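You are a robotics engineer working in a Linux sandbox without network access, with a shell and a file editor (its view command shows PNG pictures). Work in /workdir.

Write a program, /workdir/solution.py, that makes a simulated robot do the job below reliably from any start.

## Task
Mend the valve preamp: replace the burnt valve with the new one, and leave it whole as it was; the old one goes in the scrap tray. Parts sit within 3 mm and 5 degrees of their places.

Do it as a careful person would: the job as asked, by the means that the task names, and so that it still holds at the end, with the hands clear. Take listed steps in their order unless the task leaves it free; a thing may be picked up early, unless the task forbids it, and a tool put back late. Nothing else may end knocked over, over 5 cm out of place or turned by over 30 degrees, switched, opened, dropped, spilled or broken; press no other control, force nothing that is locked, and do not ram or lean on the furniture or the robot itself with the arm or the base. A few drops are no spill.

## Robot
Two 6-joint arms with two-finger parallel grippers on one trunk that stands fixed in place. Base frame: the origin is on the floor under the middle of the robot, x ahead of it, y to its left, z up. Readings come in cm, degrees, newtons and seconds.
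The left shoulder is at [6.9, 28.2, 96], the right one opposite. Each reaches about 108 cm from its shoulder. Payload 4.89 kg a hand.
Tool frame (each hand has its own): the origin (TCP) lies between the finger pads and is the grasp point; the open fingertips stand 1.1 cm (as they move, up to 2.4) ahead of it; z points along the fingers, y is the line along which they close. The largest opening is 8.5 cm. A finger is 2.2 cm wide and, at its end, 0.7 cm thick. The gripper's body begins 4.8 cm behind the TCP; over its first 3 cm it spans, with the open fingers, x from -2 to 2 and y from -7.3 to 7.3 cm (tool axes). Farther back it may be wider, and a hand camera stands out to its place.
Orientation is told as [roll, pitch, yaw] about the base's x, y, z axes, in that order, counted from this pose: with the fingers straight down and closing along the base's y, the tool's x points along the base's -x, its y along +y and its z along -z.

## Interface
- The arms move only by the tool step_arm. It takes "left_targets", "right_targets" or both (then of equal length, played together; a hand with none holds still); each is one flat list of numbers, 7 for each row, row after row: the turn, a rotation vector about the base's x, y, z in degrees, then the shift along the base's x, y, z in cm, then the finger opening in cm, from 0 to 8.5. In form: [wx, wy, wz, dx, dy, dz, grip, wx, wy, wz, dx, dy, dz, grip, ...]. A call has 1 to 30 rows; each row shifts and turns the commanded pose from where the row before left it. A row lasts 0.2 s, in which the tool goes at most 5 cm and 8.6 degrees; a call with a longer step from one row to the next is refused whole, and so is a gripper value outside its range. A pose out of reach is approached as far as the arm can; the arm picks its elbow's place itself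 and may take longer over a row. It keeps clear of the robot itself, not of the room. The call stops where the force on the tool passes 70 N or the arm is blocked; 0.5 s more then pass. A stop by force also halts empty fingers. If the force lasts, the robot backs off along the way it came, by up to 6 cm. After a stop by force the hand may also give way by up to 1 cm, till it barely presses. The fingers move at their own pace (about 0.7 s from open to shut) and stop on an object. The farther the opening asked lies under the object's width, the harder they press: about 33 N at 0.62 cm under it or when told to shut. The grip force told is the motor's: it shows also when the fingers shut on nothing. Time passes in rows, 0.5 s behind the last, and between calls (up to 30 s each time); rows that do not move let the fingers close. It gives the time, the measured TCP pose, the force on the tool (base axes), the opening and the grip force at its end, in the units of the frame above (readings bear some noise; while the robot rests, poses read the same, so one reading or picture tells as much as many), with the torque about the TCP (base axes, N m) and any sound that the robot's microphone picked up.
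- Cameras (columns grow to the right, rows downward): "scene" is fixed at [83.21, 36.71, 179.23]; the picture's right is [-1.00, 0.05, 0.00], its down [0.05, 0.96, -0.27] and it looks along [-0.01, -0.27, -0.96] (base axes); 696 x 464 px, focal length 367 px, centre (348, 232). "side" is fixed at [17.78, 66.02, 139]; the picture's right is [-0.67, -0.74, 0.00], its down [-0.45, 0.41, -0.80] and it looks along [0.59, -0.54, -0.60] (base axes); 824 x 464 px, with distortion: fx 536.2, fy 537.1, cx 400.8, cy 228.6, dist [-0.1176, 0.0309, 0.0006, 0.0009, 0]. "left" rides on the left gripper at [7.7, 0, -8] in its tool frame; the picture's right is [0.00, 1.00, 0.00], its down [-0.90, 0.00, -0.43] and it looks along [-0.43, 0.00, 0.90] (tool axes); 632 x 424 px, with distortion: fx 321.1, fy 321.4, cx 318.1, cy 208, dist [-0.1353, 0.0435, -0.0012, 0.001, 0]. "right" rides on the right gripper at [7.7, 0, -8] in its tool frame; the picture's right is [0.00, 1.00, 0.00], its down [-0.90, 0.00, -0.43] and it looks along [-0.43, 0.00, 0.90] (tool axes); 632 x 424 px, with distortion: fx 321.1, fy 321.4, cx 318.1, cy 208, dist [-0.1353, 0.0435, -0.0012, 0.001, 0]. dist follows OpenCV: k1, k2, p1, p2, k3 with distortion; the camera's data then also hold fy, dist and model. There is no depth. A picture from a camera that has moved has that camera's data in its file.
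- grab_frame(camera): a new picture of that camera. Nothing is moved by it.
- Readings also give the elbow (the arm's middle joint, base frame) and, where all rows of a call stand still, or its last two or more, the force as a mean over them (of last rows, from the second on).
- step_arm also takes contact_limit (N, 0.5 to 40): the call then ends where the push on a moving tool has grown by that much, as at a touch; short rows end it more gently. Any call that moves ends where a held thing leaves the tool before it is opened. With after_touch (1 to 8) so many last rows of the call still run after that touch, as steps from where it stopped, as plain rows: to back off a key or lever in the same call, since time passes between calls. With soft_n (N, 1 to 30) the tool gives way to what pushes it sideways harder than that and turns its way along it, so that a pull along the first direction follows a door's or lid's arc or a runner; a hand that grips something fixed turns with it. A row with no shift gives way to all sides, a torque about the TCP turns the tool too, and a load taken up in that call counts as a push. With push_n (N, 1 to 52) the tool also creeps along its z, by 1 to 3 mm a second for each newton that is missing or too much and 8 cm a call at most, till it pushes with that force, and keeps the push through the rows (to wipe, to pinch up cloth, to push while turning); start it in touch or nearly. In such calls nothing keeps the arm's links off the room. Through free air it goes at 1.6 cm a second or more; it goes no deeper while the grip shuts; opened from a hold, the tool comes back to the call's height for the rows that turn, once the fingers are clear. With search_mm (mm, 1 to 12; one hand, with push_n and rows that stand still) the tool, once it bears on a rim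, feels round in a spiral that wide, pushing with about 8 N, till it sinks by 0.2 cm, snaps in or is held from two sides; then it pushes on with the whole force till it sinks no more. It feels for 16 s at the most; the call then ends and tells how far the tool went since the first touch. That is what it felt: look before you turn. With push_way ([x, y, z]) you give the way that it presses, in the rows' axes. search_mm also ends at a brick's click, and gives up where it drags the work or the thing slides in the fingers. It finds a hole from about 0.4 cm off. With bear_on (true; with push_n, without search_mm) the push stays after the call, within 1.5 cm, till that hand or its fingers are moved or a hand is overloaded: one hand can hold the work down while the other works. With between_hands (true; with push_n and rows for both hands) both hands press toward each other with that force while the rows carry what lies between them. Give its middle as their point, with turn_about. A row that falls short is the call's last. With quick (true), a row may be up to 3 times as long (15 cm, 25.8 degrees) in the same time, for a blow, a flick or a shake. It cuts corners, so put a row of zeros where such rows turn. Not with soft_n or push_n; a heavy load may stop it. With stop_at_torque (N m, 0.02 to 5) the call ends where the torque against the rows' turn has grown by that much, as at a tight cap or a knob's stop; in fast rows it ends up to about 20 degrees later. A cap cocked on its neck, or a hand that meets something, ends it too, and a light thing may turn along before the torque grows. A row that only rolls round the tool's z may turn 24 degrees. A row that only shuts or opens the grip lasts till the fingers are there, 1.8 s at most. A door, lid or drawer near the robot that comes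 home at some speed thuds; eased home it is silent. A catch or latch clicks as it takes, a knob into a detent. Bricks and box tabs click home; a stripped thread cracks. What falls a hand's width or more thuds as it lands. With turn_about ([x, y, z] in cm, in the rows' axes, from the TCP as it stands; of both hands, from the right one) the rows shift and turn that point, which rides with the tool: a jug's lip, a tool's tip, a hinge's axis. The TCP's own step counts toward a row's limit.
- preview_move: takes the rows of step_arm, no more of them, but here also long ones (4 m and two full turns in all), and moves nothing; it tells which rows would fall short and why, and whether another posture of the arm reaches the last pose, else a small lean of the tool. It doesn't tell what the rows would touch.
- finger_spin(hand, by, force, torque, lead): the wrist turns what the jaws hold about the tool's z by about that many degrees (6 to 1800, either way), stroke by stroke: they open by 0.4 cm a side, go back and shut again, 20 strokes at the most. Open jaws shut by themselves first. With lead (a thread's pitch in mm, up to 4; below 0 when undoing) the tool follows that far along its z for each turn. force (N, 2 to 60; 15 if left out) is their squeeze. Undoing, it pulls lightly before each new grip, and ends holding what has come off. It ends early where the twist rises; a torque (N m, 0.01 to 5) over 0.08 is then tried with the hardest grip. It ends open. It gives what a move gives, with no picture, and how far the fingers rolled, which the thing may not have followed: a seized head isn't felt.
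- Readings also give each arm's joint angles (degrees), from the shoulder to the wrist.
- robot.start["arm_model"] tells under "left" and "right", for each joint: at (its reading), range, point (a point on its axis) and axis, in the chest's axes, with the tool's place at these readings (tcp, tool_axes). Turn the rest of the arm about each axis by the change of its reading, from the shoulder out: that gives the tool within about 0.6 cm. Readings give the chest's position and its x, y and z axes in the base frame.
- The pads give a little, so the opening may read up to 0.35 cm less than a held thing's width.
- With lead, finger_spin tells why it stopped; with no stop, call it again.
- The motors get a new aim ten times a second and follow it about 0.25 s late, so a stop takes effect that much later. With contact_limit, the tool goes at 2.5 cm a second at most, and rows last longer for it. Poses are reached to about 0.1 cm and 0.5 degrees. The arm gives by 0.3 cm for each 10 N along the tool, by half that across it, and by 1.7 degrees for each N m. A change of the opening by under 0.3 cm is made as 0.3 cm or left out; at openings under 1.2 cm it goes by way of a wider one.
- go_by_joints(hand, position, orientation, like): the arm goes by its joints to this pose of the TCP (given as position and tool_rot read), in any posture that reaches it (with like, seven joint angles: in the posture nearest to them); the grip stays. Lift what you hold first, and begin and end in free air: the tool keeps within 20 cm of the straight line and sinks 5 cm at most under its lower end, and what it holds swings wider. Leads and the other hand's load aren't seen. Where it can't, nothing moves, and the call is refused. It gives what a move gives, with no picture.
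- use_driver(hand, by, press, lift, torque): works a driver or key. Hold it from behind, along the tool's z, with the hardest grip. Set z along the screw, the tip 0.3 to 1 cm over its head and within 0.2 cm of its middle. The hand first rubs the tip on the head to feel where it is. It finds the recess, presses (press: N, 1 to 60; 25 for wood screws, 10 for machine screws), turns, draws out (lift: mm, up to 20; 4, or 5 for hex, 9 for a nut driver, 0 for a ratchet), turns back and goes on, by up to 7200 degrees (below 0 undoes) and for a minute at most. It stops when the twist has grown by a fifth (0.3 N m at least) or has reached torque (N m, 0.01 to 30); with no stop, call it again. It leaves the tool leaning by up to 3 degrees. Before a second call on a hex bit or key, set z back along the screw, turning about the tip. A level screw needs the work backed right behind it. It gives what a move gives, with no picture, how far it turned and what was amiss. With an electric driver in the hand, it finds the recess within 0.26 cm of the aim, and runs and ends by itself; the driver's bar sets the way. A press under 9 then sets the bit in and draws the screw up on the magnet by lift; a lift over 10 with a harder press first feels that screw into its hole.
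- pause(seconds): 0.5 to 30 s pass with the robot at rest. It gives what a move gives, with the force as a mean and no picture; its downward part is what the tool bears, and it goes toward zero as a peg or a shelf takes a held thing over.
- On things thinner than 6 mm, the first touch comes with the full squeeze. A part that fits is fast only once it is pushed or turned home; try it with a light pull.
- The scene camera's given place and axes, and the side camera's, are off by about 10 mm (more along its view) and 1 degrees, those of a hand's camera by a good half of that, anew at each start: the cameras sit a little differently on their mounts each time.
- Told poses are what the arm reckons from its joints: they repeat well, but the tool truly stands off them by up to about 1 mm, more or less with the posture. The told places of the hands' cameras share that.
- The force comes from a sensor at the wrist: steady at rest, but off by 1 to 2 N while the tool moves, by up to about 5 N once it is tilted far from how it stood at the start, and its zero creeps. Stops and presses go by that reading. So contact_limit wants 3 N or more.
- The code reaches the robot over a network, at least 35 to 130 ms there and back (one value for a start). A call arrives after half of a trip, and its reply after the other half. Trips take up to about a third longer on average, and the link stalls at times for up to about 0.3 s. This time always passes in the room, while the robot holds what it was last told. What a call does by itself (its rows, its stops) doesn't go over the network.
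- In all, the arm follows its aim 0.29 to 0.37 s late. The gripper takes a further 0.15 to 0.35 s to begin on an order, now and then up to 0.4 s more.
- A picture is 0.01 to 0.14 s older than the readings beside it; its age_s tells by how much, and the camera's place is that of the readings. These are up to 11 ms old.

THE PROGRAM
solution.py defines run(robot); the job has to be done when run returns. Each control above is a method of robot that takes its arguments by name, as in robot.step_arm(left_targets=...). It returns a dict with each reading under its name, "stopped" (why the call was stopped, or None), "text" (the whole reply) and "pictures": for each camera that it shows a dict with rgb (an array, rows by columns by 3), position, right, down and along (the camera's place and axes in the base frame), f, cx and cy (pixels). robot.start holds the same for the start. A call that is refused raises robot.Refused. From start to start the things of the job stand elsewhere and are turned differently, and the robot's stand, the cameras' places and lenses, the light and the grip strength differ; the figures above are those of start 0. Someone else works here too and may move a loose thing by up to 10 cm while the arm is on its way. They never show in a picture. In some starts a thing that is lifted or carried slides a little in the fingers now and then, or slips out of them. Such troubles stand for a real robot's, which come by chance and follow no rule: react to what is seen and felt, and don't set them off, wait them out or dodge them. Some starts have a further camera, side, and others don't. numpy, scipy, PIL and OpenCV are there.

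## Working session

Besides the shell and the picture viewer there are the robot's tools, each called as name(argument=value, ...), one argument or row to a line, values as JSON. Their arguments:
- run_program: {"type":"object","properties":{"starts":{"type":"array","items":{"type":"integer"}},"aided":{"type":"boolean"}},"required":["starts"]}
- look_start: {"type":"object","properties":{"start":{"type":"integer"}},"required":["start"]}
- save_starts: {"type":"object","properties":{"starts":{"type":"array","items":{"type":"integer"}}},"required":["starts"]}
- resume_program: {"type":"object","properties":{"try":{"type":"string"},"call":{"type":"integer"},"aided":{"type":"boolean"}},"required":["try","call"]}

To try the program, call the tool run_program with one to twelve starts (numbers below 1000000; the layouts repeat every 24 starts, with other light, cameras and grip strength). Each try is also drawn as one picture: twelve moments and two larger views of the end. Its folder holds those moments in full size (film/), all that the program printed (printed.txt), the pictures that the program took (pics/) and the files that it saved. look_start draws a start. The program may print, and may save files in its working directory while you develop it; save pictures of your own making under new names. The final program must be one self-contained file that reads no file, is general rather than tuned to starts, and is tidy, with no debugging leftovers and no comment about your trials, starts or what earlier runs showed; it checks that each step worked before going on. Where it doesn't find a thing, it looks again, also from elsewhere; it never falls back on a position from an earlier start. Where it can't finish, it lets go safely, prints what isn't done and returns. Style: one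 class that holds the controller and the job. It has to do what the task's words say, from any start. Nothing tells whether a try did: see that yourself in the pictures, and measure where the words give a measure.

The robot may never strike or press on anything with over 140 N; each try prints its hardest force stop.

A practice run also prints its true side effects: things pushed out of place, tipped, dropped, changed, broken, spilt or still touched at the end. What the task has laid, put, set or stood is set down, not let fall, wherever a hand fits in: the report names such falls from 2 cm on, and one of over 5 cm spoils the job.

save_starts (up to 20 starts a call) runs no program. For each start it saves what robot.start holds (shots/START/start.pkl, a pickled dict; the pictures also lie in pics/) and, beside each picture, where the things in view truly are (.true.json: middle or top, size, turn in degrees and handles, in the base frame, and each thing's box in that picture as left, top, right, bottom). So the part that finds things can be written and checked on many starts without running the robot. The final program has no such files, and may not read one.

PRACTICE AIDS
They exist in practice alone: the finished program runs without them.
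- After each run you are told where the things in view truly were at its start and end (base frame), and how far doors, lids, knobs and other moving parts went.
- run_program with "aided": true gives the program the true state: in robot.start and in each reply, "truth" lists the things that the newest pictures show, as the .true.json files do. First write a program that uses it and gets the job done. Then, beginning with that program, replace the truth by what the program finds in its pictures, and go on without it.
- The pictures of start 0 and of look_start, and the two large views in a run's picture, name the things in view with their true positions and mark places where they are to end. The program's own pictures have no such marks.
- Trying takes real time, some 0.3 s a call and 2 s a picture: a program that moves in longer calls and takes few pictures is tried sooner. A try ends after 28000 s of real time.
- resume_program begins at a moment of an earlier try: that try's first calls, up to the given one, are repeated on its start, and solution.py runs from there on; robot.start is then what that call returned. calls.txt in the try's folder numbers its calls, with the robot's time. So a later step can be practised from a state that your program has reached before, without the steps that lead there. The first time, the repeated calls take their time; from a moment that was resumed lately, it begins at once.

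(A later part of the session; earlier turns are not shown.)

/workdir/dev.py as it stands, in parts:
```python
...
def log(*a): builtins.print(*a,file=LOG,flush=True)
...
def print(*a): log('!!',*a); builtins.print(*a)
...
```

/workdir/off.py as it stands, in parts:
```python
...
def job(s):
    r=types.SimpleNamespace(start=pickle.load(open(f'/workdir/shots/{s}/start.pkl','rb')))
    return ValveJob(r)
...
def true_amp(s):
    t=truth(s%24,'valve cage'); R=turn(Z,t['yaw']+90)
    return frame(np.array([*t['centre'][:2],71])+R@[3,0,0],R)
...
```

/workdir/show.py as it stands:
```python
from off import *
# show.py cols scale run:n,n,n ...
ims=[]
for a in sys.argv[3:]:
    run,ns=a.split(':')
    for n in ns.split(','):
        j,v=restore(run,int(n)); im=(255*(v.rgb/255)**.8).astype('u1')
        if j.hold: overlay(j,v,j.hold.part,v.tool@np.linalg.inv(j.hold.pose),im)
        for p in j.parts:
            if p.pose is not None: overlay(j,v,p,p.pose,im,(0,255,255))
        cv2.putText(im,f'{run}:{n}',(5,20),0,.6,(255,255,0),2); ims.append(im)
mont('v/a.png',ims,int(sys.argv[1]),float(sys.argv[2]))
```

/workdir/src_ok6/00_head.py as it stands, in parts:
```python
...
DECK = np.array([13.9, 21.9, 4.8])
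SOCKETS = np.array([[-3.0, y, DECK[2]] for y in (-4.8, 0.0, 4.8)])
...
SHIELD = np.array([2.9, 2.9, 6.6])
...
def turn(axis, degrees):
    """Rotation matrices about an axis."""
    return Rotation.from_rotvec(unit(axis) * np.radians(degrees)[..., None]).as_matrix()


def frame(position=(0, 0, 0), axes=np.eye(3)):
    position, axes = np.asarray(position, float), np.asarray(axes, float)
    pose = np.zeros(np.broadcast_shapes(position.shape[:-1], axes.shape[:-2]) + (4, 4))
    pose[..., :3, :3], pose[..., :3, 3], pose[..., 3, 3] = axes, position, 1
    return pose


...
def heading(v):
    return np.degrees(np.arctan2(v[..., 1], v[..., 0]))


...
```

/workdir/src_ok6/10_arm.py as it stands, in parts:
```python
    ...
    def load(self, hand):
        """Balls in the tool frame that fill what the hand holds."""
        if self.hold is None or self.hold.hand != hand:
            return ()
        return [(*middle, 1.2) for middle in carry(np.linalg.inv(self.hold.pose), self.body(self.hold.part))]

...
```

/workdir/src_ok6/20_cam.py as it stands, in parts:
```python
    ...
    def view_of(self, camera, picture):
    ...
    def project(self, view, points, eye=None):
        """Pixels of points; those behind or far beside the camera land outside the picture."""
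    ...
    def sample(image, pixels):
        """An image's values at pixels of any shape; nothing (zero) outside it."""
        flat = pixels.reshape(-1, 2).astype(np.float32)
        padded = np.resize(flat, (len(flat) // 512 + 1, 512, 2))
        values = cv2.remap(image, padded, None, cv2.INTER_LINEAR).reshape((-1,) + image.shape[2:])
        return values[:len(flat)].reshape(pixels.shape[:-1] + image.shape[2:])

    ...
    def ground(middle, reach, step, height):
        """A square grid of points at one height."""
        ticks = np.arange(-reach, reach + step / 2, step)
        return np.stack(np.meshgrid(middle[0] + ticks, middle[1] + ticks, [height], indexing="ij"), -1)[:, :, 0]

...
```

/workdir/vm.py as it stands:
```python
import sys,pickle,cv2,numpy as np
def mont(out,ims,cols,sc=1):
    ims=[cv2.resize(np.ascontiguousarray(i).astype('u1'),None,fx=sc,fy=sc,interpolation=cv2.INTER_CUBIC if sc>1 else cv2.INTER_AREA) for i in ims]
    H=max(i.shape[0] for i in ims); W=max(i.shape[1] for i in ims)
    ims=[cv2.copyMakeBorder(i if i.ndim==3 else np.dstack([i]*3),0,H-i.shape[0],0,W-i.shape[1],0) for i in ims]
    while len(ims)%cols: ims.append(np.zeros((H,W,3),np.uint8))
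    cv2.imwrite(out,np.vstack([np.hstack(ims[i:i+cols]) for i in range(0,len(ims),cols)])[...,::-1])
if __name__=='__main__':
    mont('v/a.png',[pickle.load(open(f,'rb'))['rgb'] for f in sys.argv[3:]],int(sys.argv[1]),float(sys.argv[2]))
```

View /workdir/runs/033_start128/film.png

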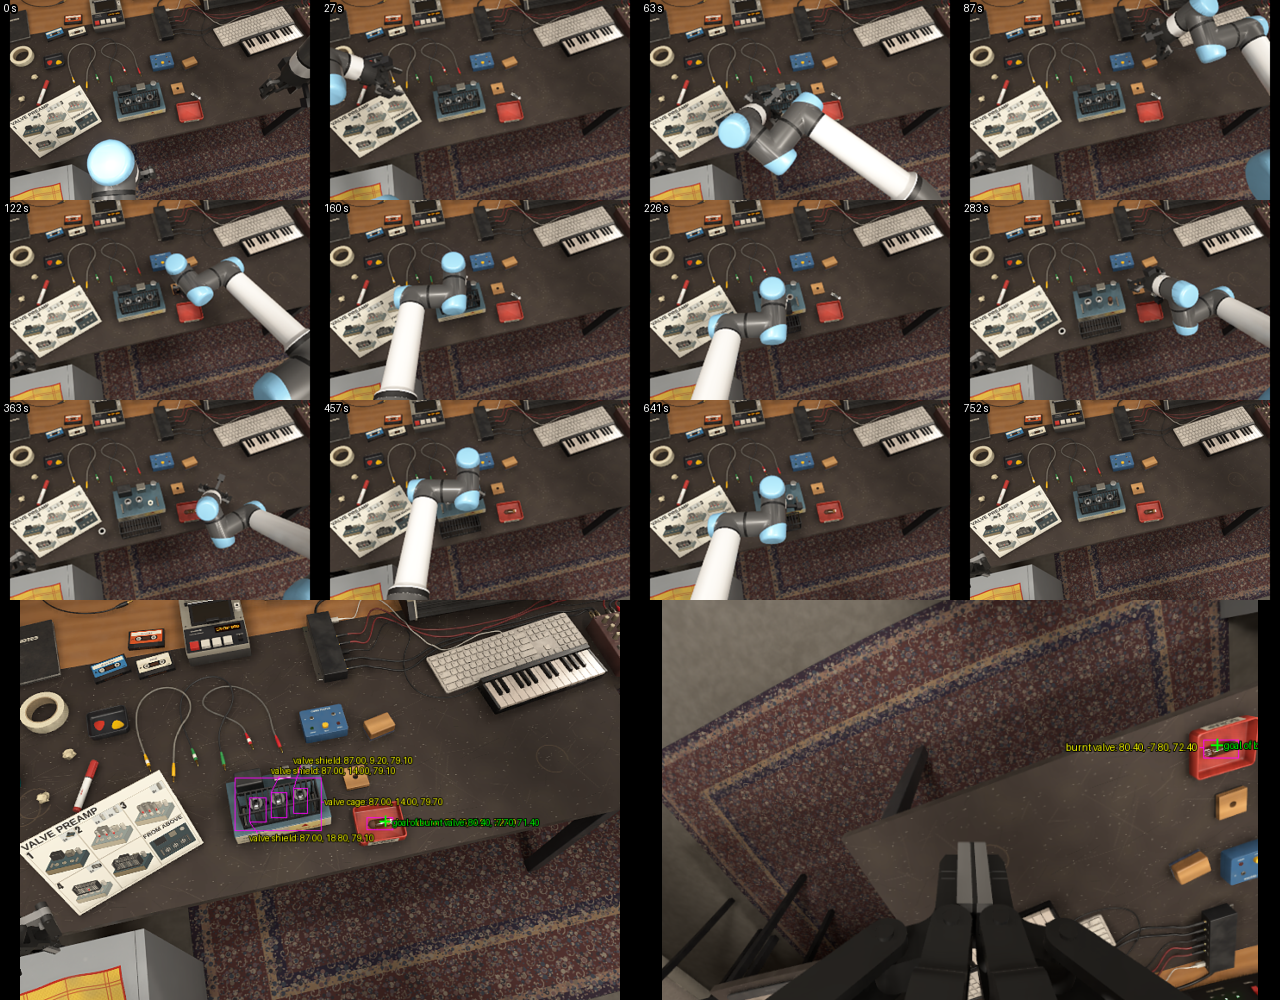

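run_program(
  starts=[120,121,122,123,124,125,126,127,129,130,132,133],
  aided=true,
)

```text
start 120: the program ran to its end; ended at 488 s after 229 calls; force stops 0; side effects: none; picture: runs/035_start120/film.png
truly, at the start (base frame, cm): clear valve middle [82.0, 18.8, 79.0], turned -90.0 degrees; new valve middle [100.3, -3.2, 72.0], turned 148.0 degrees; valve shield middle [82.0, 18.8, 79.1], turned -90.0 degrees; valve shield middle [82.0, 14.0, 79.1], turned -90.0 degrees; valve shield middle [82.0, 9.2, 79.1], turned -90.0 degrees; valve cage middle [82.0, 14.0, 79.7], turned -90.0 degrees; scrap tray top [77.0, -7.5, 71.4], turned -90.0 degrees; scrap tray middle [77.0, -7.5, 72.3], turned -90.0 degrees; valve holder middle [88.5, -5.5, 71.7], turned -90.0 degrees; felt cleaning block middle [101.0, -15.0, 72.6], turned -78.0 degrees
truly, at the end (base frame, cm): clear valve middle [82.0, 18.8, 79.0], turned -90.0 degrees; clear valve middle [82.0, 14.0, 79.0], turned -90.0 degrees; new valve middle [82.0, 9.2, 79.0], turned -141.0 degrees; valve shield middle [82.0, 18.8, 79.1], turned -90.0 degrees; valve shield middle [82.0, 14.0, 79.1], turned -90.0 degrees; valve shield middle [82.0, 9.2, 79.1], turned -90.0 degrees; valve cage middle [82.0, 14.0, 79.7], turned -90.0 degrees; burnt valve middle [76.9, -7.5, 72.4], turned -15.0 degrees; scrap tray top [77.0, -7.5, 71.4], turned -90.0 degrees; leaflet middle [81.4, 48.9, 80.4], turned -70.0 degrees
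truly, parts that move: test button slides from 0 (shut) to 2 (open) mm: -0 at the start, -0 to -0 on the way, -0 at the end; low c piano key turns from 0 (shut) to 4 (open) degrees: -0 at the start, -0 to -0 on the way, -0 at the end; low d piano key turns from 0 (shut) to 4 (open) degrees: -0 at the start, -0 to -0 on the way, -0 at the end; low c sharp piano key turns from 0 (shut) to 4 (open) degrees: -0 at the start, -0 to -0 on the way, -0 at the end; low e piano key turns from 0 (shut) to 4 (open) degrees: -0 at the start, -0 to -0 on the way, -0 at the end; low d sharp piano key turns from 0 (shut) to 4 (open) degrees: -0 at the start, -0 to -0 on the way, -0 at the end; low f piano key turns from 0 (shut) to 4 (open) degrees: -0 at the start, -0 to -0 on the way, -0 at the end
The preamp is mended.

start 121: the program ran to its end; ended at 526 s after 249 calls; force stops 0; side effects: none; picture: runs/035_start121/film.png
truly, at the start (base frame, cm): clear valve middle [87.0, 13.8, 79.0], turned -90.0 degrees; clear valve middle [87.0, 9.0, 79.0], turned -90.0 degrees; new valve middle [92.7, -10.3, 72.0], turned -54.0 degrees; valve shield middle [87.0, 13.8, 79.1], turned -90.0 degrees; valve shield middle [87.0, 9.0, 79.1], turned -90.0 degrees; valve shield middle [87.0, 4.2, 79.1], turned -90.0 degrees; valve cage middle [87.0, 9.0, 79.7], turned -90.0 degrees; burnt valve middle [87.0, 4.2, 79.0], turned -90.0 degrees; scrap tray top [82.0, -12.5, 71.4], turned -90.0 degrees
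truly, at the end (base frame, cm): clear valve middle [87.0, 13.8, 79.0], turned -90.0 degrees; clear valve middle [87.0, 9.0, 79.0], turned -90.0 degrees; new valve middle [87.0, 4.2, 79.0], turned -118.0 degrees; valve shield middle [87.0, 13.8, 79.1], turned -90.0 degrees; valve shield middle [87.0, 9.0, 79.1], turned -90.0 degrees; valve shield middle [87.0, 4.2, 79.1], turned -93.0 degrees; valve cage middle [87.0, 9.0, 79.7], turned -90.0 degrees; burnt valve middle [81.9, -12.5, 72.4], turned -150.0 degrees; scrap tray top [82.0, -12.5, 71.4], turned -90.0 degrees
truly, parts that move: test button slides from 0 (shut) to 2 (open) mm: -0 at the start, -0 to -0 on the way, -0 at the end; ctrl key slides from 0 (shut) to 2 (open) mm: -0 at the start, -0 to -0 on the way, -0 at the end; low c piano key turns from 0 (shut) to 4 (open) degrees: -0 at the start, -0 to -0 on the way, -0 at the end
The preamp is mended.

start 122: the program ran to its end; ended at 520 s after 248 calls; force stops 0; side effects: none; picture: runs/035_start122/film.png
truly, at the start (base frame, cm): new valve middle [93.2, -13.2, 72.0], turned -61.0 degrees; valve shield middle [82.0, 13.8, 79.1], turned -90.0 degrees; valve shield middle [82.0, 9.0, 79.1], turned -90.0 degrees; valve shield middle [82.0, 4.2, 79.1], turned -90.0 degrees; valve cage middle [82.0, 9.0, 79.7], turned -90.0 degrees; scrap tray top [77.0, -12.5, 71.4], turned -90.0 degrees; scrap tray middle [77.0, -12.5, 72.3], turned -90.0 degrees
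truly, at the end (base frame, cm): clear valve middle [82.0, 13.8, 79.0], turned -90.0 degrees; clear valve middle [82.0, 9.0, 79.0], turned -90.0 degrees; new valve middle [82.0, 4.2, 79.0], turned -111.0 degrees; valve shield middle [82.0, 13.8, 79.1], turned -90.0 degrees; valve shield middle [82.0, 9.0, 79.1], turned -90.0 degrees; valve shield middle [82.0, 4.2, 79.1], turned -91.0 degrees; valve cage middle [82.0, 9.0, 79.7], turned -90.0 degrees; burnt valve middle [77.1, -12.5, 72.4], turned -15.0 degrees; scrap tray top [77.0, -12.5, 71.4], turned -90.0 degrees; leaflet middle [83.3, 41.3, 80.4], turned -75.0 degrees
truly, parts that move: test button slides from 0 (shut) to 2 (open) mm: -0 at the start, -0 to -0 on the way, -0 at the end; ctrl key slides from 0 (shut) to 2 (open) mm: -0 at the start, -0 to -0 on the way, -0 at the end; fn key slides from 0 (shut) to 2 (open) mm: -0 at the start, -0 to -0 on the way, -0 at the end; low c piano key turns from 0 (shut) to 4 (open) degrees: -0 at the start, -0 to -0 on the way, -0 at the end; shift key slides from 0 (shut) to 2 (open) mm: -0 at the start, -0 to -0 on the way, -0 at the end
The preamp is mended.

start 123: the program ran to its end; ended at 531 s after 254 calls; force stops 0; side effects: none; picture: runs/035_start123/film.png
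truly, at the start (base frame, cm): clear valve middle [82.0, 13.8, 79.0], turned -90.0 degrees; clear valve middle [82.0, 9.0, 79.0], turned -90.0 degrees; new valve middle [96.0, -6.3, 72.0], turned 134.0 degrees; valve shield middle [82.0, 13.8, 79.1], turned -90.0 degrees; valve shield middle [82.0, 9.0, 79.1], turned -90.0 degrees; valve shield middle [82.0, 4.2, 79.1], turned -90.0 degrees; valve cage middle [82.0, 9.0, 79.7], turned -90.0 degrees; burnt valve middle [82.0, 4.2, 79.0], turned -90.0 degrees; scrap tray top [77.0, -12.5, 71.4], turned -90.0 degrees; leaflet middle [82.1, 46.8, 80.4], turned -67.0 degrees
truly, at the end (base frame, cm): clear valve middle [82.0, 13.8, 79.0], turned -90.0 degrees; clear valve middle [82.0, 9.0, 79.0], turned -90.0 degrees; new valve middle [82.0, 4.2, 79.0], turned -133.0 degrees; valve shield middle [82.0, 13.8, 79.1], turned -90.0 degrees; valve shield middle [82.0, 9.0, 79.1], turned -90.0 degrees; valve shield middle [82.0, 4.2, 79.1], turned -93.0 degrees; valve cage middle [82.0, 9.0, 79.7], turned -90.0 degrees; burnt valve middle [77.1, -12.6, 72.4], turned -15.0 degrees; scrap tray top [77.0, -12.5, 71.4], turned -90.0 degrees; leaflet middle [82.1, 46.8, 80.4], turned -67.0 degrees
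truly, parts that move: test button slides from 0 (shut) to 2 (open) mm: -0 at the start, -0 to -0 on the way, -0 at the end; ctrl key slides from 0 (shut) to 2 (open) mm: -0 at the start, -0 to -0 on the way, -0 at the end; low c piano key turns from 0 (shut) to 4 (open) degrees: -0 at the start, -0 to -0 on the way, -0 at the end; fn key slides from 0 (shut) to 2 (open) mm: -0 at the start, -0 to -0 on the way, -0 at the end
The preamp is mended.

start 124: the program ran to its end; ended at 568 s after 260 calls; force stops 0; side effects: none; picture: runs/035_start124/film.png
truly, at the start (base frame, cm): clear valve middle [47.0, 9.0, 79.0], turned -90.0 degrees; new valve middle [65.5, 1.2, 72.0], turned -165.0 degrees; valve shield middle [47.0, 13.8, 79.1], turned -90.0 degrees; valve shield middle [47.0, 9.0, 79.1], turned -90.0 degrees; valve shield middle [47.0, 4.2, 79.1], turned -90.0 degrees; valve cage middle [47.0, 9.0, 79.7], turned -90.0 degrees; burnt valve middle [47.0, 4.2, 79.0], turned -90.0 degrees; scrap tray top [42.0, -12.5, 71.4], turned -90.0 degrees; valve holder middle [53.5, -10.5, 71.7], turned -90.0 degrees; felt cleaning block middle [66.0, -20.0, 72.6], turned -78.0 degrees; scrap tray middle [42.0, -12.5, 72.3], turned -90.0 degrees; test button middle [70.3, -4.6, 74.6], slid to -0.0 (shut 0.0, open 0.2); leaflet middle [47.5, 40.6, 80.4], turned -73.0 degrees; plain spare plug middle [65.7, 32.3, 71.4], turned -96.0 degrees; banded spare plug middle [69.9, 38.4, 71.4], turned -78.0 degrees; cord tester middle [72.1, -4.8, 72.6], turned -97.0 degrees
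truly, at the end (base frame, cm): clear valve middle [47.0, 13.8, 79.0], turned -90.0 degrees; clear valve middle [47.0, 9.0, 79.0], turned -90.0 degrees; new valve middle [47.0, 4.2, 79.0], turned -110.0 degrees; valve shield middle [47.0, 13.8, 79.1], turned -90.0 degrees; valve shield middle [47.0, 9.0, 79.1], turned -90.0 degrees; valve shield middle [47.0, 4.2, 79.1], turned -89.0 degrees; valve cage middle [47.0, 9.0, 79.7], turned -90.0 degrees; burnt valve middle [42.0, -12.6, 72.4], turned -15.0 degrees; scrap tray top [42.0, -12.5, 71.4], turned -90.0 degrees; leaflet middle [47.5, 40.6, 80.4], turned -73.0 degrees; low c piano key middle [67.6, -52.2, 73.4], turned to -0.0 degrees (shut 0.0, open 4.0); low d piano key middle [67.5, -54.5, 73.4], turned to -0.0 degrees (shut 0.0, open 4.0); low c sharp piano key middle [69.8, -53.1, 73.9], turned to -0.0 degrees (shut 0.0, open 4.0); low d sharp piano key middle [70.1, -55.2, 73.9], turned to -0.0 degrees (shut 0.0, open 4.0); low e piano key middle [68.2, -56.7, 73.4], turned to -0.0 degrees (shut 0.0, open 4.0); marker pen middle [66.0, 53.0, 71.9], turned -20.0 degrees
truly, parts that move: test button slides from 0 (shut) to 2 (open) mm: -0 at the start, -0 to -0 on the way, -0 at the end; low c piano key turns from 0 (shut) to 4 (open) degrees: -0 at the start, -0 to -0 on the way, -0 at the end; low d piano key turns from 0 (shut) to 4 (open) degrees: -0 at the start, -0 to -0 on the way, -0 at the end; low c sharp piano key turns from 0 (shut) to 4 (open) degrees: -0 at the start, -0 to -0 on the way, -0 at the end; low d sharp piano key turns from 0 (shut) to 4 (open) degrees: -0 at the start, -0 to -0 on the way, -0 at the end; low e piano key turns from 0 (shut) to 4 (open) degrees: -0 at the start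, -0 to -0 on the way, -0 at the end; low f piano key turns from 0 (shut) to 4 (open) degrees: -0 at the start, -0 to -0 on the way, -0 at the end; low f sharp piano key turns from 0 (shut) to 4 (open) degrees: -0 at the start, -0 to -0 on the way, -0 at the end
cage: it slipped out of the fingers
The preamp is mended.

start 125: the program ran to its end; ended at 587 s after 277 calls; force stops 0; side effects: none; picture: runs/035_start125/film.png
truly, at the start (base frame, cm): clear valve middle [87.0, 8.8, 79.0], turned -90.0 degrees; clear valve middle [87.0, 4.0, 79.0], turned -90.0 degrees; new valve middle [77.9, 1.0, 72.0], turned -5.0 degrees; valve shield middle [87.0, 8.8, 79.1], turned -90.0 degrees; valve shield middle [87.0, 4.0, 79.1], turned -90.0 degrees; valve shield middle [87.0, -0.8, 79.1], turned -90.0 degrees; valve cage middle [87.0, 4.0, 79.7], turned -90.0 degrees; burnt valve middle [87.0, -0.8, 79.0], turned -90.0 degrees; scrap tray top [82.0, -17.5, 71.4], turned -90.0 degrees; leaflet middle [86.6, 33.5, 80.4], turned -73.0 degrees; scrap tray middle [82.0, -17.5, 72.3], turned -90.0 degrees
truly, at the end (base frame, cm): clear valve middle [87.0, 8.8, 79.0], turned -90.0 degrees; clear valve middle [87.0, 4.0, 79.0], turned -90.0 degrees; new valve middle [87.0, -0.8, 79.0], turned 153.0 degrees; valve shield middle [87.0, 8.8, 79.1], turned -90.0 degrees; valve shield middle [87.0, 4.0, 79.1], turned -90.0 degrees; valve shield middle [87.0, -0.8, 79.1], turned -93.0 degrees; valve cage middle [87.0, 4.0, 79.7], turned -90.0 degrees; burnt valve middle [82.0, -17.4, 72.4], turned -15.0 degrees; scrap tray top [82.0, -17.5, 71.4], turned -90.0 degrees
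truly, parts that move: test button slides from 0 (shut) to 2 (open) mm: -0 at the start, -0 to -0 on the way, -0 at the end; ctrl key slides from 0 (shut) to 2 (open) mm: -0 at the start, -0 to -0 on the way, -0 at the end; low c piano key turns from 0 (shut) to 4 (open) degrees: -0 at the start, -0 to -0 on the way, -0 at the end; shift key slides from 0 (shut) to 2 (open) mm: -0 at the start, -0 to -0 on the way, -0 at the end; fn key slides from 0 (shut) to 2 (open) mm: -0 at the start, -0 to -0 on the way, -0 at the end; low d piano key turns from 0 (shut) to 4 (open) degrees: -0 at the start, -0 to -0 on the way, -0 at the end; low c sharp piano key turns from 0 (shut) to 4 (open) degrees: -0 at the start, -0 to -0 on the way, -0 at the end; low e piano key turns from 0 (shut) to 4 (open) degrees: -0 at the start, -0 to -0 on the way, -0 at the end
cage: the cage is not where it was
The preamp is mended.

start 126: the program ran to its end; ended at 562 s after 274 calls; force stops 0; side effects: none; picture: runs/035_start126/film.png
truly, at the start (base frame, cm): clear valve middle [77.0, 8.8, 79.0], turned -90.0 degrees; clear valve middle [77.0, 4.0, 79.0], turned -90.0 degrees; new valve middle [78.0, -26.3, 72.0], turned -148.0 degrees; valve shield middle [77.0, 8.8, 79.1], turned -90.0 degrees; valve shield middle [77.0, 4.0, 79.1], turned -90.0 degrees; valve shield middle [77.0, -0.8, 79.1], turned -90.0 degrees; valve cage middle [77.0, 4.0, 79.7], turned -90.0 degrees; burnt valve middle [77.0, -0.8, 79.0], turned -90.0 degrees; scrap tray top [70.9, -21.2, 71.4], turned -95.0 degrees; leaflet middle [77.8, 39.8, 80.4], turned -71.0 degrees; valve preamp middle [80.0, 4.0, 75.9], turned -90.0 degrees; scrap tray middle [70.9, -21.2, 72.3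], turned -95.0 degrees; plain spare plug middle [95.7, 27.3, 71.4], turned -96.0 degrees; plain spare plug middle [96.2, 15.1, 71.4], turned -87.0 degrees
truly, at the end (base frame, cm): clear valve middle [77.0, 8.8, 79.0], turned -90.0 degrees; clear valve middle [77.0, 4.0, 79.0], turned -90.0 degrees; new valve middle [77.0, -0.8, 79.0], turned 174.0 degrees; valve shield middle [77.0, 8.8, 79.1], turned -90.0 degrees; valve shield middle [77.0, 4.0, 79.1], turned -90.0 degrees; valve shield middle [77.0, -0.8, 79.1], turned -91.0 degrees; valve cage middle [77.0, 4.0, 79.7], turned -90.0 degrees; burnt valve middle [71.0, -21.2, 72.4], turned -35.0 degrees; scrap tray top [70.9, -21.2, 71.4], turned -95.0 degrees; leaflet middle [77.8, 39.8, 80.4], turned -71.0 degrees
truly, parts that move: test button slides from 0 (shut) to 2 (open) mm: -0 at the start, -0 to -0 on the way, -0 at the end; ctrl key slides from 0 (shut) to 2 (open) mm: -0 at the start, -0 to -0 on the way, -0 at the end; fn key slides from 0 (shut) to 2 (open) mm: -0 at the start, -0 to -0 on the way, -0 at the end; shift key slides from 0 (shut) to 2 (open) mm: -0 at the start, -0 to -0 on the way, -0 at the end; alt key slides from 0 (shut) to 2 (open) mm: -0 at the start, -0 to -0 on the way, -0 at the end; caps key slides from 0 (shut) to 2 (open) mm: -0 at the start, -0 to -0 on the way, -0 at the end; letter y key slides from 0 (shut) to 2 (open) mm: -0 at the start, -0 to -0 on the way, -0 at the end; low c piano key turns from 0 (shut) to 4 (open) degrees: -0 at the start, -0 to -0 on the way, -0 at the end
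cage: it slipped out of the fingers
The preamp is mended.

start 127: the program ran to its end; ended at 469 s after 231 calls; force stops 0; side effects: none; picture: runs/035_start127/film.png
truly, at the start (base frame, cm): new valve middle [91.2, -8.0, 72.0], turned 107.0 degrees; valve shield middle [77.0, 13.8, 79.1], turned -90.0 degrees; valve shield middle [77.0, 9.0, 79.1], turned -90.0 degrees; valve shield middle [77.0, 4.2, 79.1], turned -90.0 degrees; valve cage middle [77.0, 9.0, 79.7], turned -90.0 degrees; scrap tray top [72.0, -12.5, 71.4], turned -90.0 degrees; scrap tray middle [72.0, -12.5, 72.3], turned -90.0 degrees; leaflet middle [76.8, 45.0, 80.4], turned -70.0 degrees
truly, at the end (base frame, cm): new valve middle [77.0, 4.2, 79.0], turned -144.0 degrees; valve shield middle [77.0, 13.8, 79.1], turned -90.0 degrees; valve shield middle [77.0, 9.0, 79.1], turned -90.0 degrees; valve shield middle [77.0, 4.2, 79.1], turned -89.0 degrees; valve cage middle [77.0, 9.0, 79.7], turned -90.0 degrees; burnt valve middle [71.5, -12.2, 72.5], turned -14.0 degrees; scrap tray top [72.0, -12.5, 71.4], turned -90.0 degrees; leaflet middle [76.8, 45.0, 80.4], turned -70.0 degrees
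truly, parts that move: test button slides from 0 (shut) to 2 (open) mm: -0 at the start, -0 to -0 on the way, -0 at the end; ctrl key slides from 0 (shut) to 2 (open) mm: -0 at the start, -0 to -0 on the way, -0 at the end; fn key slides from 0 (shut) to 2 (open) mm: -0 at the start, -0 to -0 on the way, -0 at the end; low c piano key turns from 0 (shut) to 4 (open) degrees: -0 at the start, -0 to -0 on the way, -0 at the end; shift key slides from 0 (shut) to 2 (open) mm: -0 at the start, -0 to -0 on the way, -0 at the end; caps key slides from 0 (shut) to 2 (open) mm: -0 at the start, -0 to -0 on the way, -0 at the end
The preamp is mended.

start 129: the program ran to its end; ended at 508 s after 247 calls; force stops 0; side effects: none; picture: runs/035_start129/film.png
truly, at the start (base frame, cm): clear valve middle [82.0, 8.8, 79.0], turned -90.0 degrees; clear valve middle [82.0, 4.0, 79.0], turned -90.0 degrees; new valve middle [95.0, -11.6, 72.4], turned 37.0 degrees; valve shield middle [82.0, 8.8, 79.1], turned -90.0 degrees; valve shield middle [82.0, 4.0, 79.1], turned -90.0 degrees; valve shield middle [82.0, -0.8, 79.1], turned -90.0 degrees; valve cage middle [82.0, 4.0, 79.7], turned -90.0 degrees; burnt valve middle [82.0, -0.8, 79.0], turned -90.0 degrees; scrap tray top [77.0, -17.5, 71.4], turned -90.0 degrees; scrap tray middle [77.0, -17.5, 72.3], turned -90.0 degrees; leaflet middle [81.2, 38.4, 80.4], turned -70.0 degrees
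truly, at the end (base frame, cm): clear valve middle [82.0, 8.8, 79.0], turned -90.0 degrees; clear valve middle [82.0, 4.0, 79.0], turned -90.0 degrees; new valve middle [82.0, -0.8, 79.0], turned -174.0 degrees; valve shield middle [82.0, 8.8, 79.1], turned -90.0 degrees; valve shield middle [82.0, 4.0, 79.1], turned -90.0 degrees; valve shield middle [82.0, -0.8, 79.1], turned -92.0 degrees; valve cage middle [82.0, 4.0, 79.7], turned -90.0 degrees; burnt valve middle [77.1, -17.6, 72.4], turned -14.0 degrees; scrap tray top [77.0, -17.5, 71.4], turned -90.0 degrees; leaflet middle [81.2, 38.4, 80.4], turned -70.0 degrees
truly, parts that move: test button slides from 0 (shut) to 2 (open) mm: -0 at the start, -0 to -0 on the way, -0 at the end; ctrl key slides from 0 (shut) to 2 (open) mm: -0 at the start, -0 to -0 on the way, -0 at the end; fn key slides from 0 (shut) to 2 (open) mm: -0 at the start, -0 to -0 on the way, -0 at the end; low c piano key turns from 0 (shut) to 4 (open) degrees: -0 at the start, -0 to -0 on the way, -0 at the end
The preamp is mended.

start 130: the program ran to its end; ended at 524 s after 252 calls; force stops 0; side effects: none; picture: runs/035_start130/film.png
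truly, at the start (base frame, cm): clear valve middle [87.0, 8.8, 79.0], turned -90.0 degrees; clear valve middle [87.0, 4.0, 79.0], turned -90.0 degrees; new valve middle [95.8, -24.9, 72.0], turned -53.0 degrees; valve shield middle [87.0, 8.8, 79.1], turned -90.0 degrees; valve shield middle [87.0, 4.0, 79.1], turned -90.0 degrees; valve shield middle [87.0, -0.8, 79.1], turned -90.0 degrees; valve cage middle [87.0, 4.0, 79.7], turned -90.0 degrees; burnt valve middle [87.0, -0.8, 79.0], turned -90.0 degrees; scrap tray top [82.0, -17.5, 71.4], turned -90.0 degrees; scrap tray middle [82.0, -17.5, 72.3], turned -90.0 degrees
truly, at the end (base frame, cm): clear valve middle [87.0, 8.8, 79.0], turned -90.0 degrees; clear valve middle [87.0, 4.0, 79.0], turned -90.0 degrees; new valve middle [87.0, -0.8, 79.0], turned -109.0 degrees; valve shield middle [87.0, 8.8, 79.1], turned -90.0 degrees; valve shield middle [87.0, 4.0, 79.1], turned -90.0 degrees; valve shield middle [87.0, -0.8, 79.1], turned -92.0 degrees; valve cage middle [87.0, 4.0, 79.7], turned -90.0 degrees; burnt valve middle [82.0, -17.4, 72.4], turned -15.0 degrees; scrap tray top [82.0, -17.5, 71.4], turned -90.0 degrees
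truly, parts that move: test button slides from 0 (shut) to 2 (open) mm: -0 at the start, -0 to -0 on the way, -0 at the end; ctrl key slides from 0 (shut) to 2 (open) mm: -0 at the start, -0 to -0 on the way, -0 at the end; shift key slides from 0 (shut) to 2 (open) mm: -0 at the start, -0 to -0 on the way, -0 at the end; low c piano key turns from 0 (shut) to 4 (open) degrees: -0 at the start, -0 to -0 on the way, -0 at the end; fn key slides from 0 (shut) to 2 (open) mm: -0 at the start, -0 to -0 on the way, -0 at the end
The preamp is mended.

start 132: the program ran to its end; ended at 522 s after 234 calls; force stops 0; side effects: none; picture: runs/035_start132/film.png
truly, at the start (base frame, cm): clear valve middle [87.0, 8.8, 79.0], turned -90.0 degrees; clear valve middle [87.0, 4.0, 79.0], turned -90.0 degrees; new valve middle [79.3, 8.5, 72.0], turned -108.0 degrees; valve shield middle [87.0, 8.8, 79.1], turned -90.0 degrees; valve shield middle [87.0, 4.0, 79.1], turned -90.0 degrees; valve shield middle [87.0, -0.8, 79.1], turned -90.0 degrees; valve cage middle [87.0, 4.0, 79.7], turned -90.0 degrees; burnt valve middle [87.0, -0.8, 79.0], turned -90.0 degrees; scrap tray top [82.0, -17.5, 71.4], turned -90.0 degrees; leaflet middle [86.2, 40.7, 80.4], turned -69.0 degrees
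truly, at the end (base frame, cm): clear valve middle [87.0, 8.8, 79.0], turned -90.0 degrees; clear valve middle [87.0, 4.0, 79.0], turned -90.0 degrees; new valve middle [87.0, -0.8, 79.0], turned -158.0 degrees; valve shield middle [87.0, 8.8, 79.1], turned -90.0 degrees; valve shield middle [87.0, 4.0, 79.1], turned -90.0 degrees; valve shield middle [87.0, -0.8, 79.1], turned -90.0 degrees; valve cage middle [87.0, 4.0, 79.7], turned -90.0 degrees; burnt valve middle [81.9, -17.6, 72.4], turned -15.0 degrees; scrap tray top [82.0, -17.5, 71.4], turned -90.0 degrees
truly, parts that move: test button slides from 0 (shut) to 2 (open) mm: -0 at the start, -0 to -0 on the way, -0 at the end; ctrl key slides from 0 (shut) to 2 (open) mm: -0 at the start, -0 to -0 on the way, -0 at the end; shift key slides from 0 (shut) to 2 (open) mm: -0 at the start, -0 to -0 on the way, -0 at the end; low c piano key turns from 0 (shut) to 4 (open) degrees: -0 at the start, -0 to -0 on the way, -0 at the end
The preamp is mended.

start 133: the program ran to its end; ended at 334 s after 142 calls; force stops 0; side effects: none; picture: runs/035_start133/film.png
truly, at the start (base frame, cm): clear valve middle [77.0, 23.8, 79.0], turned -90.0 degrees; new valve middle [70.1, 10.1, 72.0], turned -19.0 degrees; valve shield middle [77.0, 23.8, 79.1], turned -90.0 degrees; valve shield middle [77.0, 19.0, 79.1], turned -90.0 degrees; valve shield middle [77.0, 14.2, 79.1], turned -90.0 degrees; valve cage middle [77.0, 19.0, 79.7], turned -90.0 degrees; scrap tray top [72.0, -2.5, 71.4], turned -90.0 degrees; scrap tray middle [72.0, -2.5, 72.3], turned -90.0 degrees; leaflet middle [81.7, 51.9, 80.4], turned -90.0 degrees; valve holder middle [83.5, -0.5, 71.7], turned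 -90.0 degrees
truly, at the end (base frame, cm): clear valve middle [77.0, 23.8, 79.0], turned -90.0 degrees; clear valve middle [77.0, 19.0, 79.0], turned -90.0 degrees; new valve middle [70.1, 10.1, 72.0], turned -19.0 degrees; valve shield middle [77.0, 23.8, 79.1], turned -90.0 degrees; valve shield middle [77.0, 19.0, 79.1], turned -90.0 degrees; valve shield middle [77.0, 14.2, 79.1], turned -90.0 degrees; valve cage middle [77.0, 19.0, 79.7], turned -90.0 degrees; burnt valve middle [77.0, 14.2, 79.0], turned -90.0 degrees; scrap tray top [72.0, -2.5, 71.4], turned -90.0 degrees; leaflet middle [81.7, 51.9, 80.4], turned -90.0 degrees
truly, parts that move: test button slides from 0 (shut) to 2 (open) mm: -0 at the start, -0 to -0 on the way, -0 at the end
Stopped, because the preamp was not found. Not done: look at the work; take off the cage; find the burnt valve; take off its shield; put the burnt valve in the scrap tray; plug in the new valve; put the shield back; put the cage back.
```

```bash
cd /workdir; cut -c1-150 runs/035_start133/log.txt | head -20; grep -h calibrate runs/0[23]*/log.txt | awk '{print $2}' | sort -n | tr '\n' ' '; ./py show.py 4 0.6 035_start133:0,1,2,3,7,8,9,14
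```

```text
calibrate 0.59 [73.98 18.97 70.98] 180.0
calibrate 0.59 [73.98 18.97 70.98] 180.0
calibrate 0.39 [79.51 18.55 69.17] 179.7
calibrate 0.58 [73.97 18.96 70.97] -180.0
calibrate 0.58 [73.98 18.96 70.98] 180.0
calibrate 0.58 [73.98 18.96 70.98] 180.0
!! Stopped, because the preamp was not found. Not done: look at the work; take off the cage; find the burnt valve; take off its shield; put the burnt 
end t 333.6 calls 142 MB 225
0.39 0.58 0.58 0.58 0.59 0.59 0.76 0.78 0.78 0.78 0.78 0.78 0.78 0.78 0.79 0.79 0.79 0.79 0.79 0.79 0.81 0.81 0.81 0.82 0.82 0.82 0.82 0.84 0.84 0.85 0.85 0.85 0.85 0.86 0.86 0.86 0.87 0.87 0.87 0.87 0.87 0.87 0.87 0.87 0.87 0.87 0.87 0.87 0.87 0.88 0.88 0.88 0.88 0.88 0.88 0.88 0.88 0.88 0.88 0.88 0.88 0.88 0.88 0.88 0.89 0.89 0.89 0.89 0.89 0.89 0.89 0.89 0.89 0.89 0.89 0.89 0.89 0.89 0.90 0.90 0.90 0.90 0.90 0.90 0.90 0.91 0.91 0.91 0.91 0.91 0.91 0.91 0.91 0.91 0.91 0.91 0.92 0.92 
```

View /workdir/v/a.png

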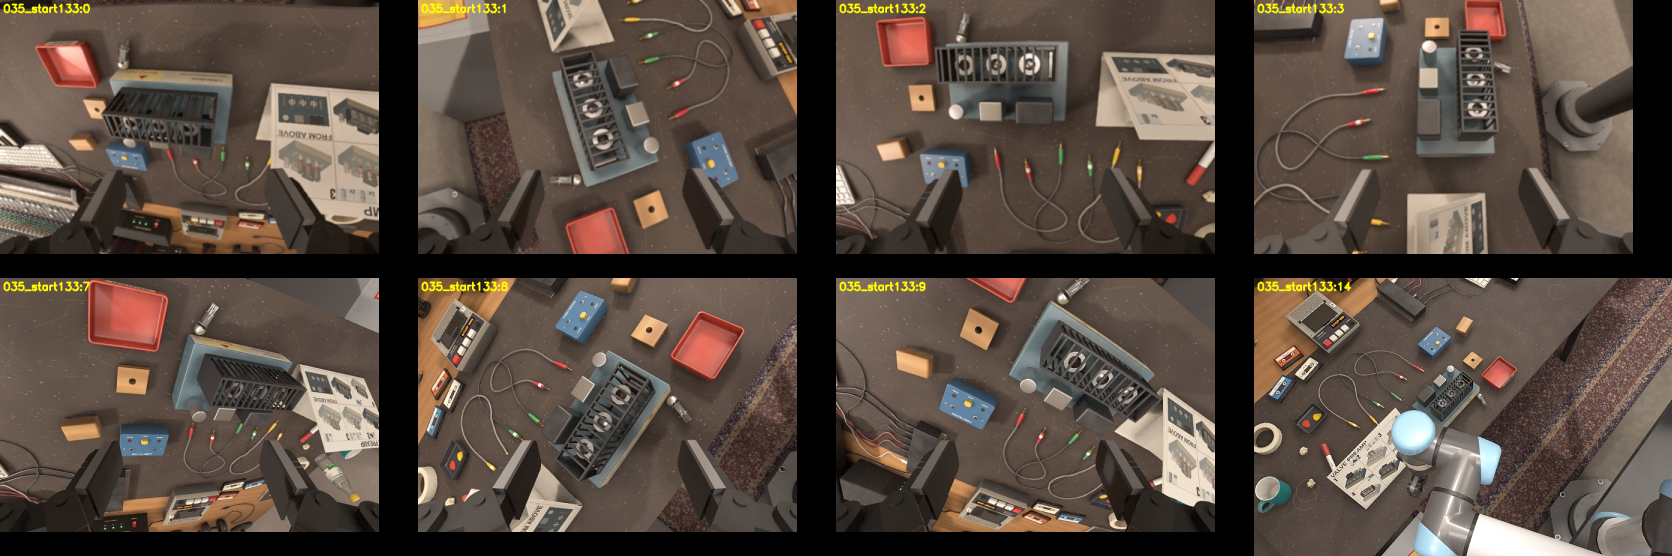

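```bash
cd /workdir && ls runs/035_start133/pics | head -8; ls shots | wc -l; du -sh shots runs; df -h . | tail -1; ls shots/3 shots/3/pics
```

```text
000_left.json
000_left.png
000_right.json
000_right.png
000_scene.json
000_scene.png
000_side.json
000_side.png
40
220M	shots
7.0G	runs
/dev/vda        252G  9.1G   73G  12% /
shots/3:
pics
start.pkl

shots/3/pics:
000_left.json
000_left.png
000_left.true.json
000_right.json
000_right.png
000_right.true.json
000_scene.json
000_scene.png
000_scene.true.json
000_side.json
000_side.png
000_side.true.json
```

save_starts(
  starts=[133,200,201,202,203,204,205,206,207,208,209,210,211,212,213,214,215,216,217,218],
)

```text
shots/133: start.pkl, pics/000_scene.true.json, pics/000_right.true.json, pics/000_left.true.json, pics/000_side.true.json
shots/200: start.pkl, pics/000_scene.true.json, pics/000_right.true.json, pics/000_left.true.json, pics/000_side.true.json
shots/201: start.pkl, pics/000_scene.true.json, pics/000_right.true.json, pics/000_left.true.json, pics/000_side.true.json
shots/202: start.pkl, pics/000_scene.true.json, pics/000_right.true.json, pics/000_left.true.json, pics/000_side.true.json
shots/203: start.pkl, pics/000_scene.true.json, pics/000_right.true.json, pics/000_left.true.json, pics/000_side.true.json
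shots/204: start.pkl, pics/000_scene.true.json, pics/000_right.true.json, pics/000_left.true.json, pics/000_side.true.json
shots/205: start.pkl, pics/000_scene.true.json, pics/000_right.true.json, pics/000_left.true.json, pics/000_side.true.json
shots/206: start.pkl, pics/000_scene.true.json, pics/000_right.true.json, pics/000_left.true.json, pics/000_side.true.json
shots/207: start.pkl, pics/000_scene.true.json, pics/000_right.true.json, pics/000_left.true.json, pics/000_side.true.json
shots/208: start.pkl, pics/000_scene.true.json, pics/000_right.true.json, pics/000_left.true.json, pics/000_side.true.json
shots/209: start.pkl, pics/000_scene.true.json, pics/000_right.true.json, pics/000_left.true.json, pics/000_side.true.json
shots/210: start.pkl, pics/000_scene.true.json, pics/000_right.true.json, pics/000_left.true.json, pics/000_side.true.json
shots/211: start.pkl, pics/000_scene.true.json, pics/000_right.true.json, pics/000_left.true.json, pics/000_side.true.json
shots/212: start.pkl, pics/000_scene.true.json, pics/000_right.true.json, pics/000_left.true.json, pics/000_side.true.json
shots/213: start.pkl, pics/000_scene.true.json, pics/000_right.true.json, pics/000_left.true.json, pics/000_side.true.json
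shots/214: start.pkl, pics/000_scene.true.json, pics/000_right.true.json, pics/000_left.true.json, pics/000_side.true.json
shots/215: start.pkl, pics/000_scene.true.json, pics/000_right.true.json, pics/000_left.true.json, pics/000_side.true.json
shots/216: start.pkl, pics/000_scene.true.json, pics/000_right.true.json, pics/000_left.true.json, pics/000_side.true.json
shots/217: start.pkl, pics/000_scene.true.json, pics/000_right.true.json, pics/000_left.true.json, pics/000_side.true.json
shots/218: start.pkl, pics/000_scene.true.json, pics/000_right.true.json, pics/000_left.true.json, pics/000_side.true.json
```

```bash
cd /workdir && cat > t/x3.py <<'EOF'
from off import *
from PIL import Image
import inspect,textwrap
def volume(self,view):
        step, red, blue = 0.5, view.rgb[..., 0], view.rgb[..., 2]
        cool = np.clip((np.log((blue + 8) / (red + 8)) + 0.26) / 0.22, 0, 1)
        bright = np.log(view.rgb.mean(axis=2) + 8)
        deck_grid = self.ground((70, 0), 70, step, self.desk + DECK[2])
        deck = self.sample(cool, self.project(view, deck_grid))
        tops = self.sample(bright, self.project(view, deck_grid + SHIELD[2] * Z))
        tops = np.clip(tops - cv2.GaussianBlur(tops, (0, 0), 5), -0.5, 0.5)
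        patch,A,B = self.ground((0, 0), 17, step, 0)[..., :2],[],[]
        for yaw in range(-180, 180, 4):
            local = patch @ turn(Z, yaw)[:2, :2]
            outside = np.max(np.abs(local) - DECK[:2] / 2, axis=-1)
            rim, around = (outside < 0) & (outside > -1.6), (outside > 1.5) & (outside < 4)
            apart = np.min(np.linalg.norm(local[:, :, None] - SOCKETS[:, :2], axis=-1), axis=-1)
            ring, between = (apart > 0.7) & (apart < 1.5), (apart > 1.9) & (apart < 2.7)
            A.append(cv2.filter2D(deck, -1, rim / rim.sum() - around / around.sum())); B.append(ndimage.maximum_filter(cv2.filter2D(tops, -1, ring / ring.sum() - between / between.sum()), 3))
        return deck_grid,np.array(A),np.array(B)
P={}
for d in sorted(glob.glob('shots/*'))+sorted(glob.glob('runs/*_start*')):
    s=int(d.split('/')[-1].split('start')[-1])
    if s not in P and os.path.exists(d+'/pics/000_scene.png') and d.split('/')[-1][:3] not in('024','028','029','030'): P[s]=d
def pic(s):
    d=P[s]; c=json.load(open(d+'/pics/000_scene.json')); c=c.get('camera',c) if isinstance(c.get('camera'),dict) else c
    c['rgb']=np.array(Image.open(d+'/pics/000_scene.png').convert('RGB')); return c
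if __name__=='__main__':
  R=[]
  for s in sorted(P):
    j=job(s%24); v=j.view_of('scene',pic(s)); G,A,B=volume(j,v); S=A+B; T=true_amp(s); Fl=T@frame(2*SOCKETS[1]*(1,0,0),turn(Z,180)); yaws=np.arange(-180,180,4)
    near=lambda T,r,a:(np.linalg.norm(G[...,:2]-T[:2,3],axis=-1)<r)[None]&(np.abs((yaws-heading(T[:3,0])+180)%360-180)<a)[:,None,None]
    t,f,o=S[near(T,4,12)].max(),S[near(Fl,7,20)].max(),S[~near(T,14,200)].max(); k=np.unravel_index(np.argmax(np.where(near(T,4,12),S,-9)),S.shape)
    R.append((s,t,f,o,A[k],B[k],np.linalg.norm(G[k[1:]][:2]-T[:2,3]),S[near(T,14,200)&~near(T,4,12)&~near(Fl,7,20)].max()))
  R=np.array(R); print(len(R)); print('start true flipped elsewhere deck rings off nearby'); print(R[np.argsort(R[:,1]-R[:,2])[:8]]); print(R[np.argsort(R[:,1]-R[:,3])[:8]]); print(np.median(R,0))
EOF
sed -i '2a import os' t/x3.py; head -c 400 runs/035_start133/pics/000_scene.json; time ./py t/x3.py
```

```text
{"position": [36.84, 58.31, 203.06], "right": [-0.7666, -0.6422, 0.0], "down": [-0.5958, 0.7112, -0.373], "along": [0.2395, -0.2859, -0.9278], "f": 637.4, "cx": 348.0, "cy": 232.0, "age_s": 0.016}146
start true flipped elsewhere deck rings off nearby
[[133.     1.09   1.12   0.77   0.77   0.32   2.5    1.05]
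 [  9.     1.11   1.11   0.87   0.79   0.32   3.64   1.12]
 [203.     0.98   0.96   0.85   0.69   0.29   1.     0.8 ]
 [101.     1.07   1.03   0.68   0.78   0.29   2.12   0.8 ]
 [ 79.     1.12   1.08   0.67   0.8    0.33   1.8    0.76]
 [120.     1.24   1.18   0.76   0.89   0.35   0.5    1.12]
 [ 48.     1.19   1.13   0.7    0.85   0.34   0.71   1.06]
 [  5.     1.26   1.17   0.61   0.88   0.38   0.71   0.92]]
[[ 82.     0.94   0.73   0.82   0.47   0.47   2.83   0.79]
 [203.     0.98   0.96   0.85   0.69   0.29   1.     0.8 ]
 [ 13.     1.18   1.01   1.04   0.79   0.39   0.5    0.87]
 [ 89.     1.06   0.73   0.9    0.69   0.37   1.12   0.82]
 [ 70.     1.11   0.87   0.91   0.65   0.46   3.2    0.95]
 [ 77.     1.19   1.07   0.95   0.82   0.37   0.5    0.95]
 [  9.     1.11   1.11   0.87   0.79   0.32   3.64   1.12]
 [ 73.     1.07   0.92   0.83   0.75   0.32   1.41   0.93]]
[80.5   1.26  1.02  0.74  0.83  0.43  1.58  0.94]
real	1m46.531s
user	1m45.627s
sys	0m0.844s
```

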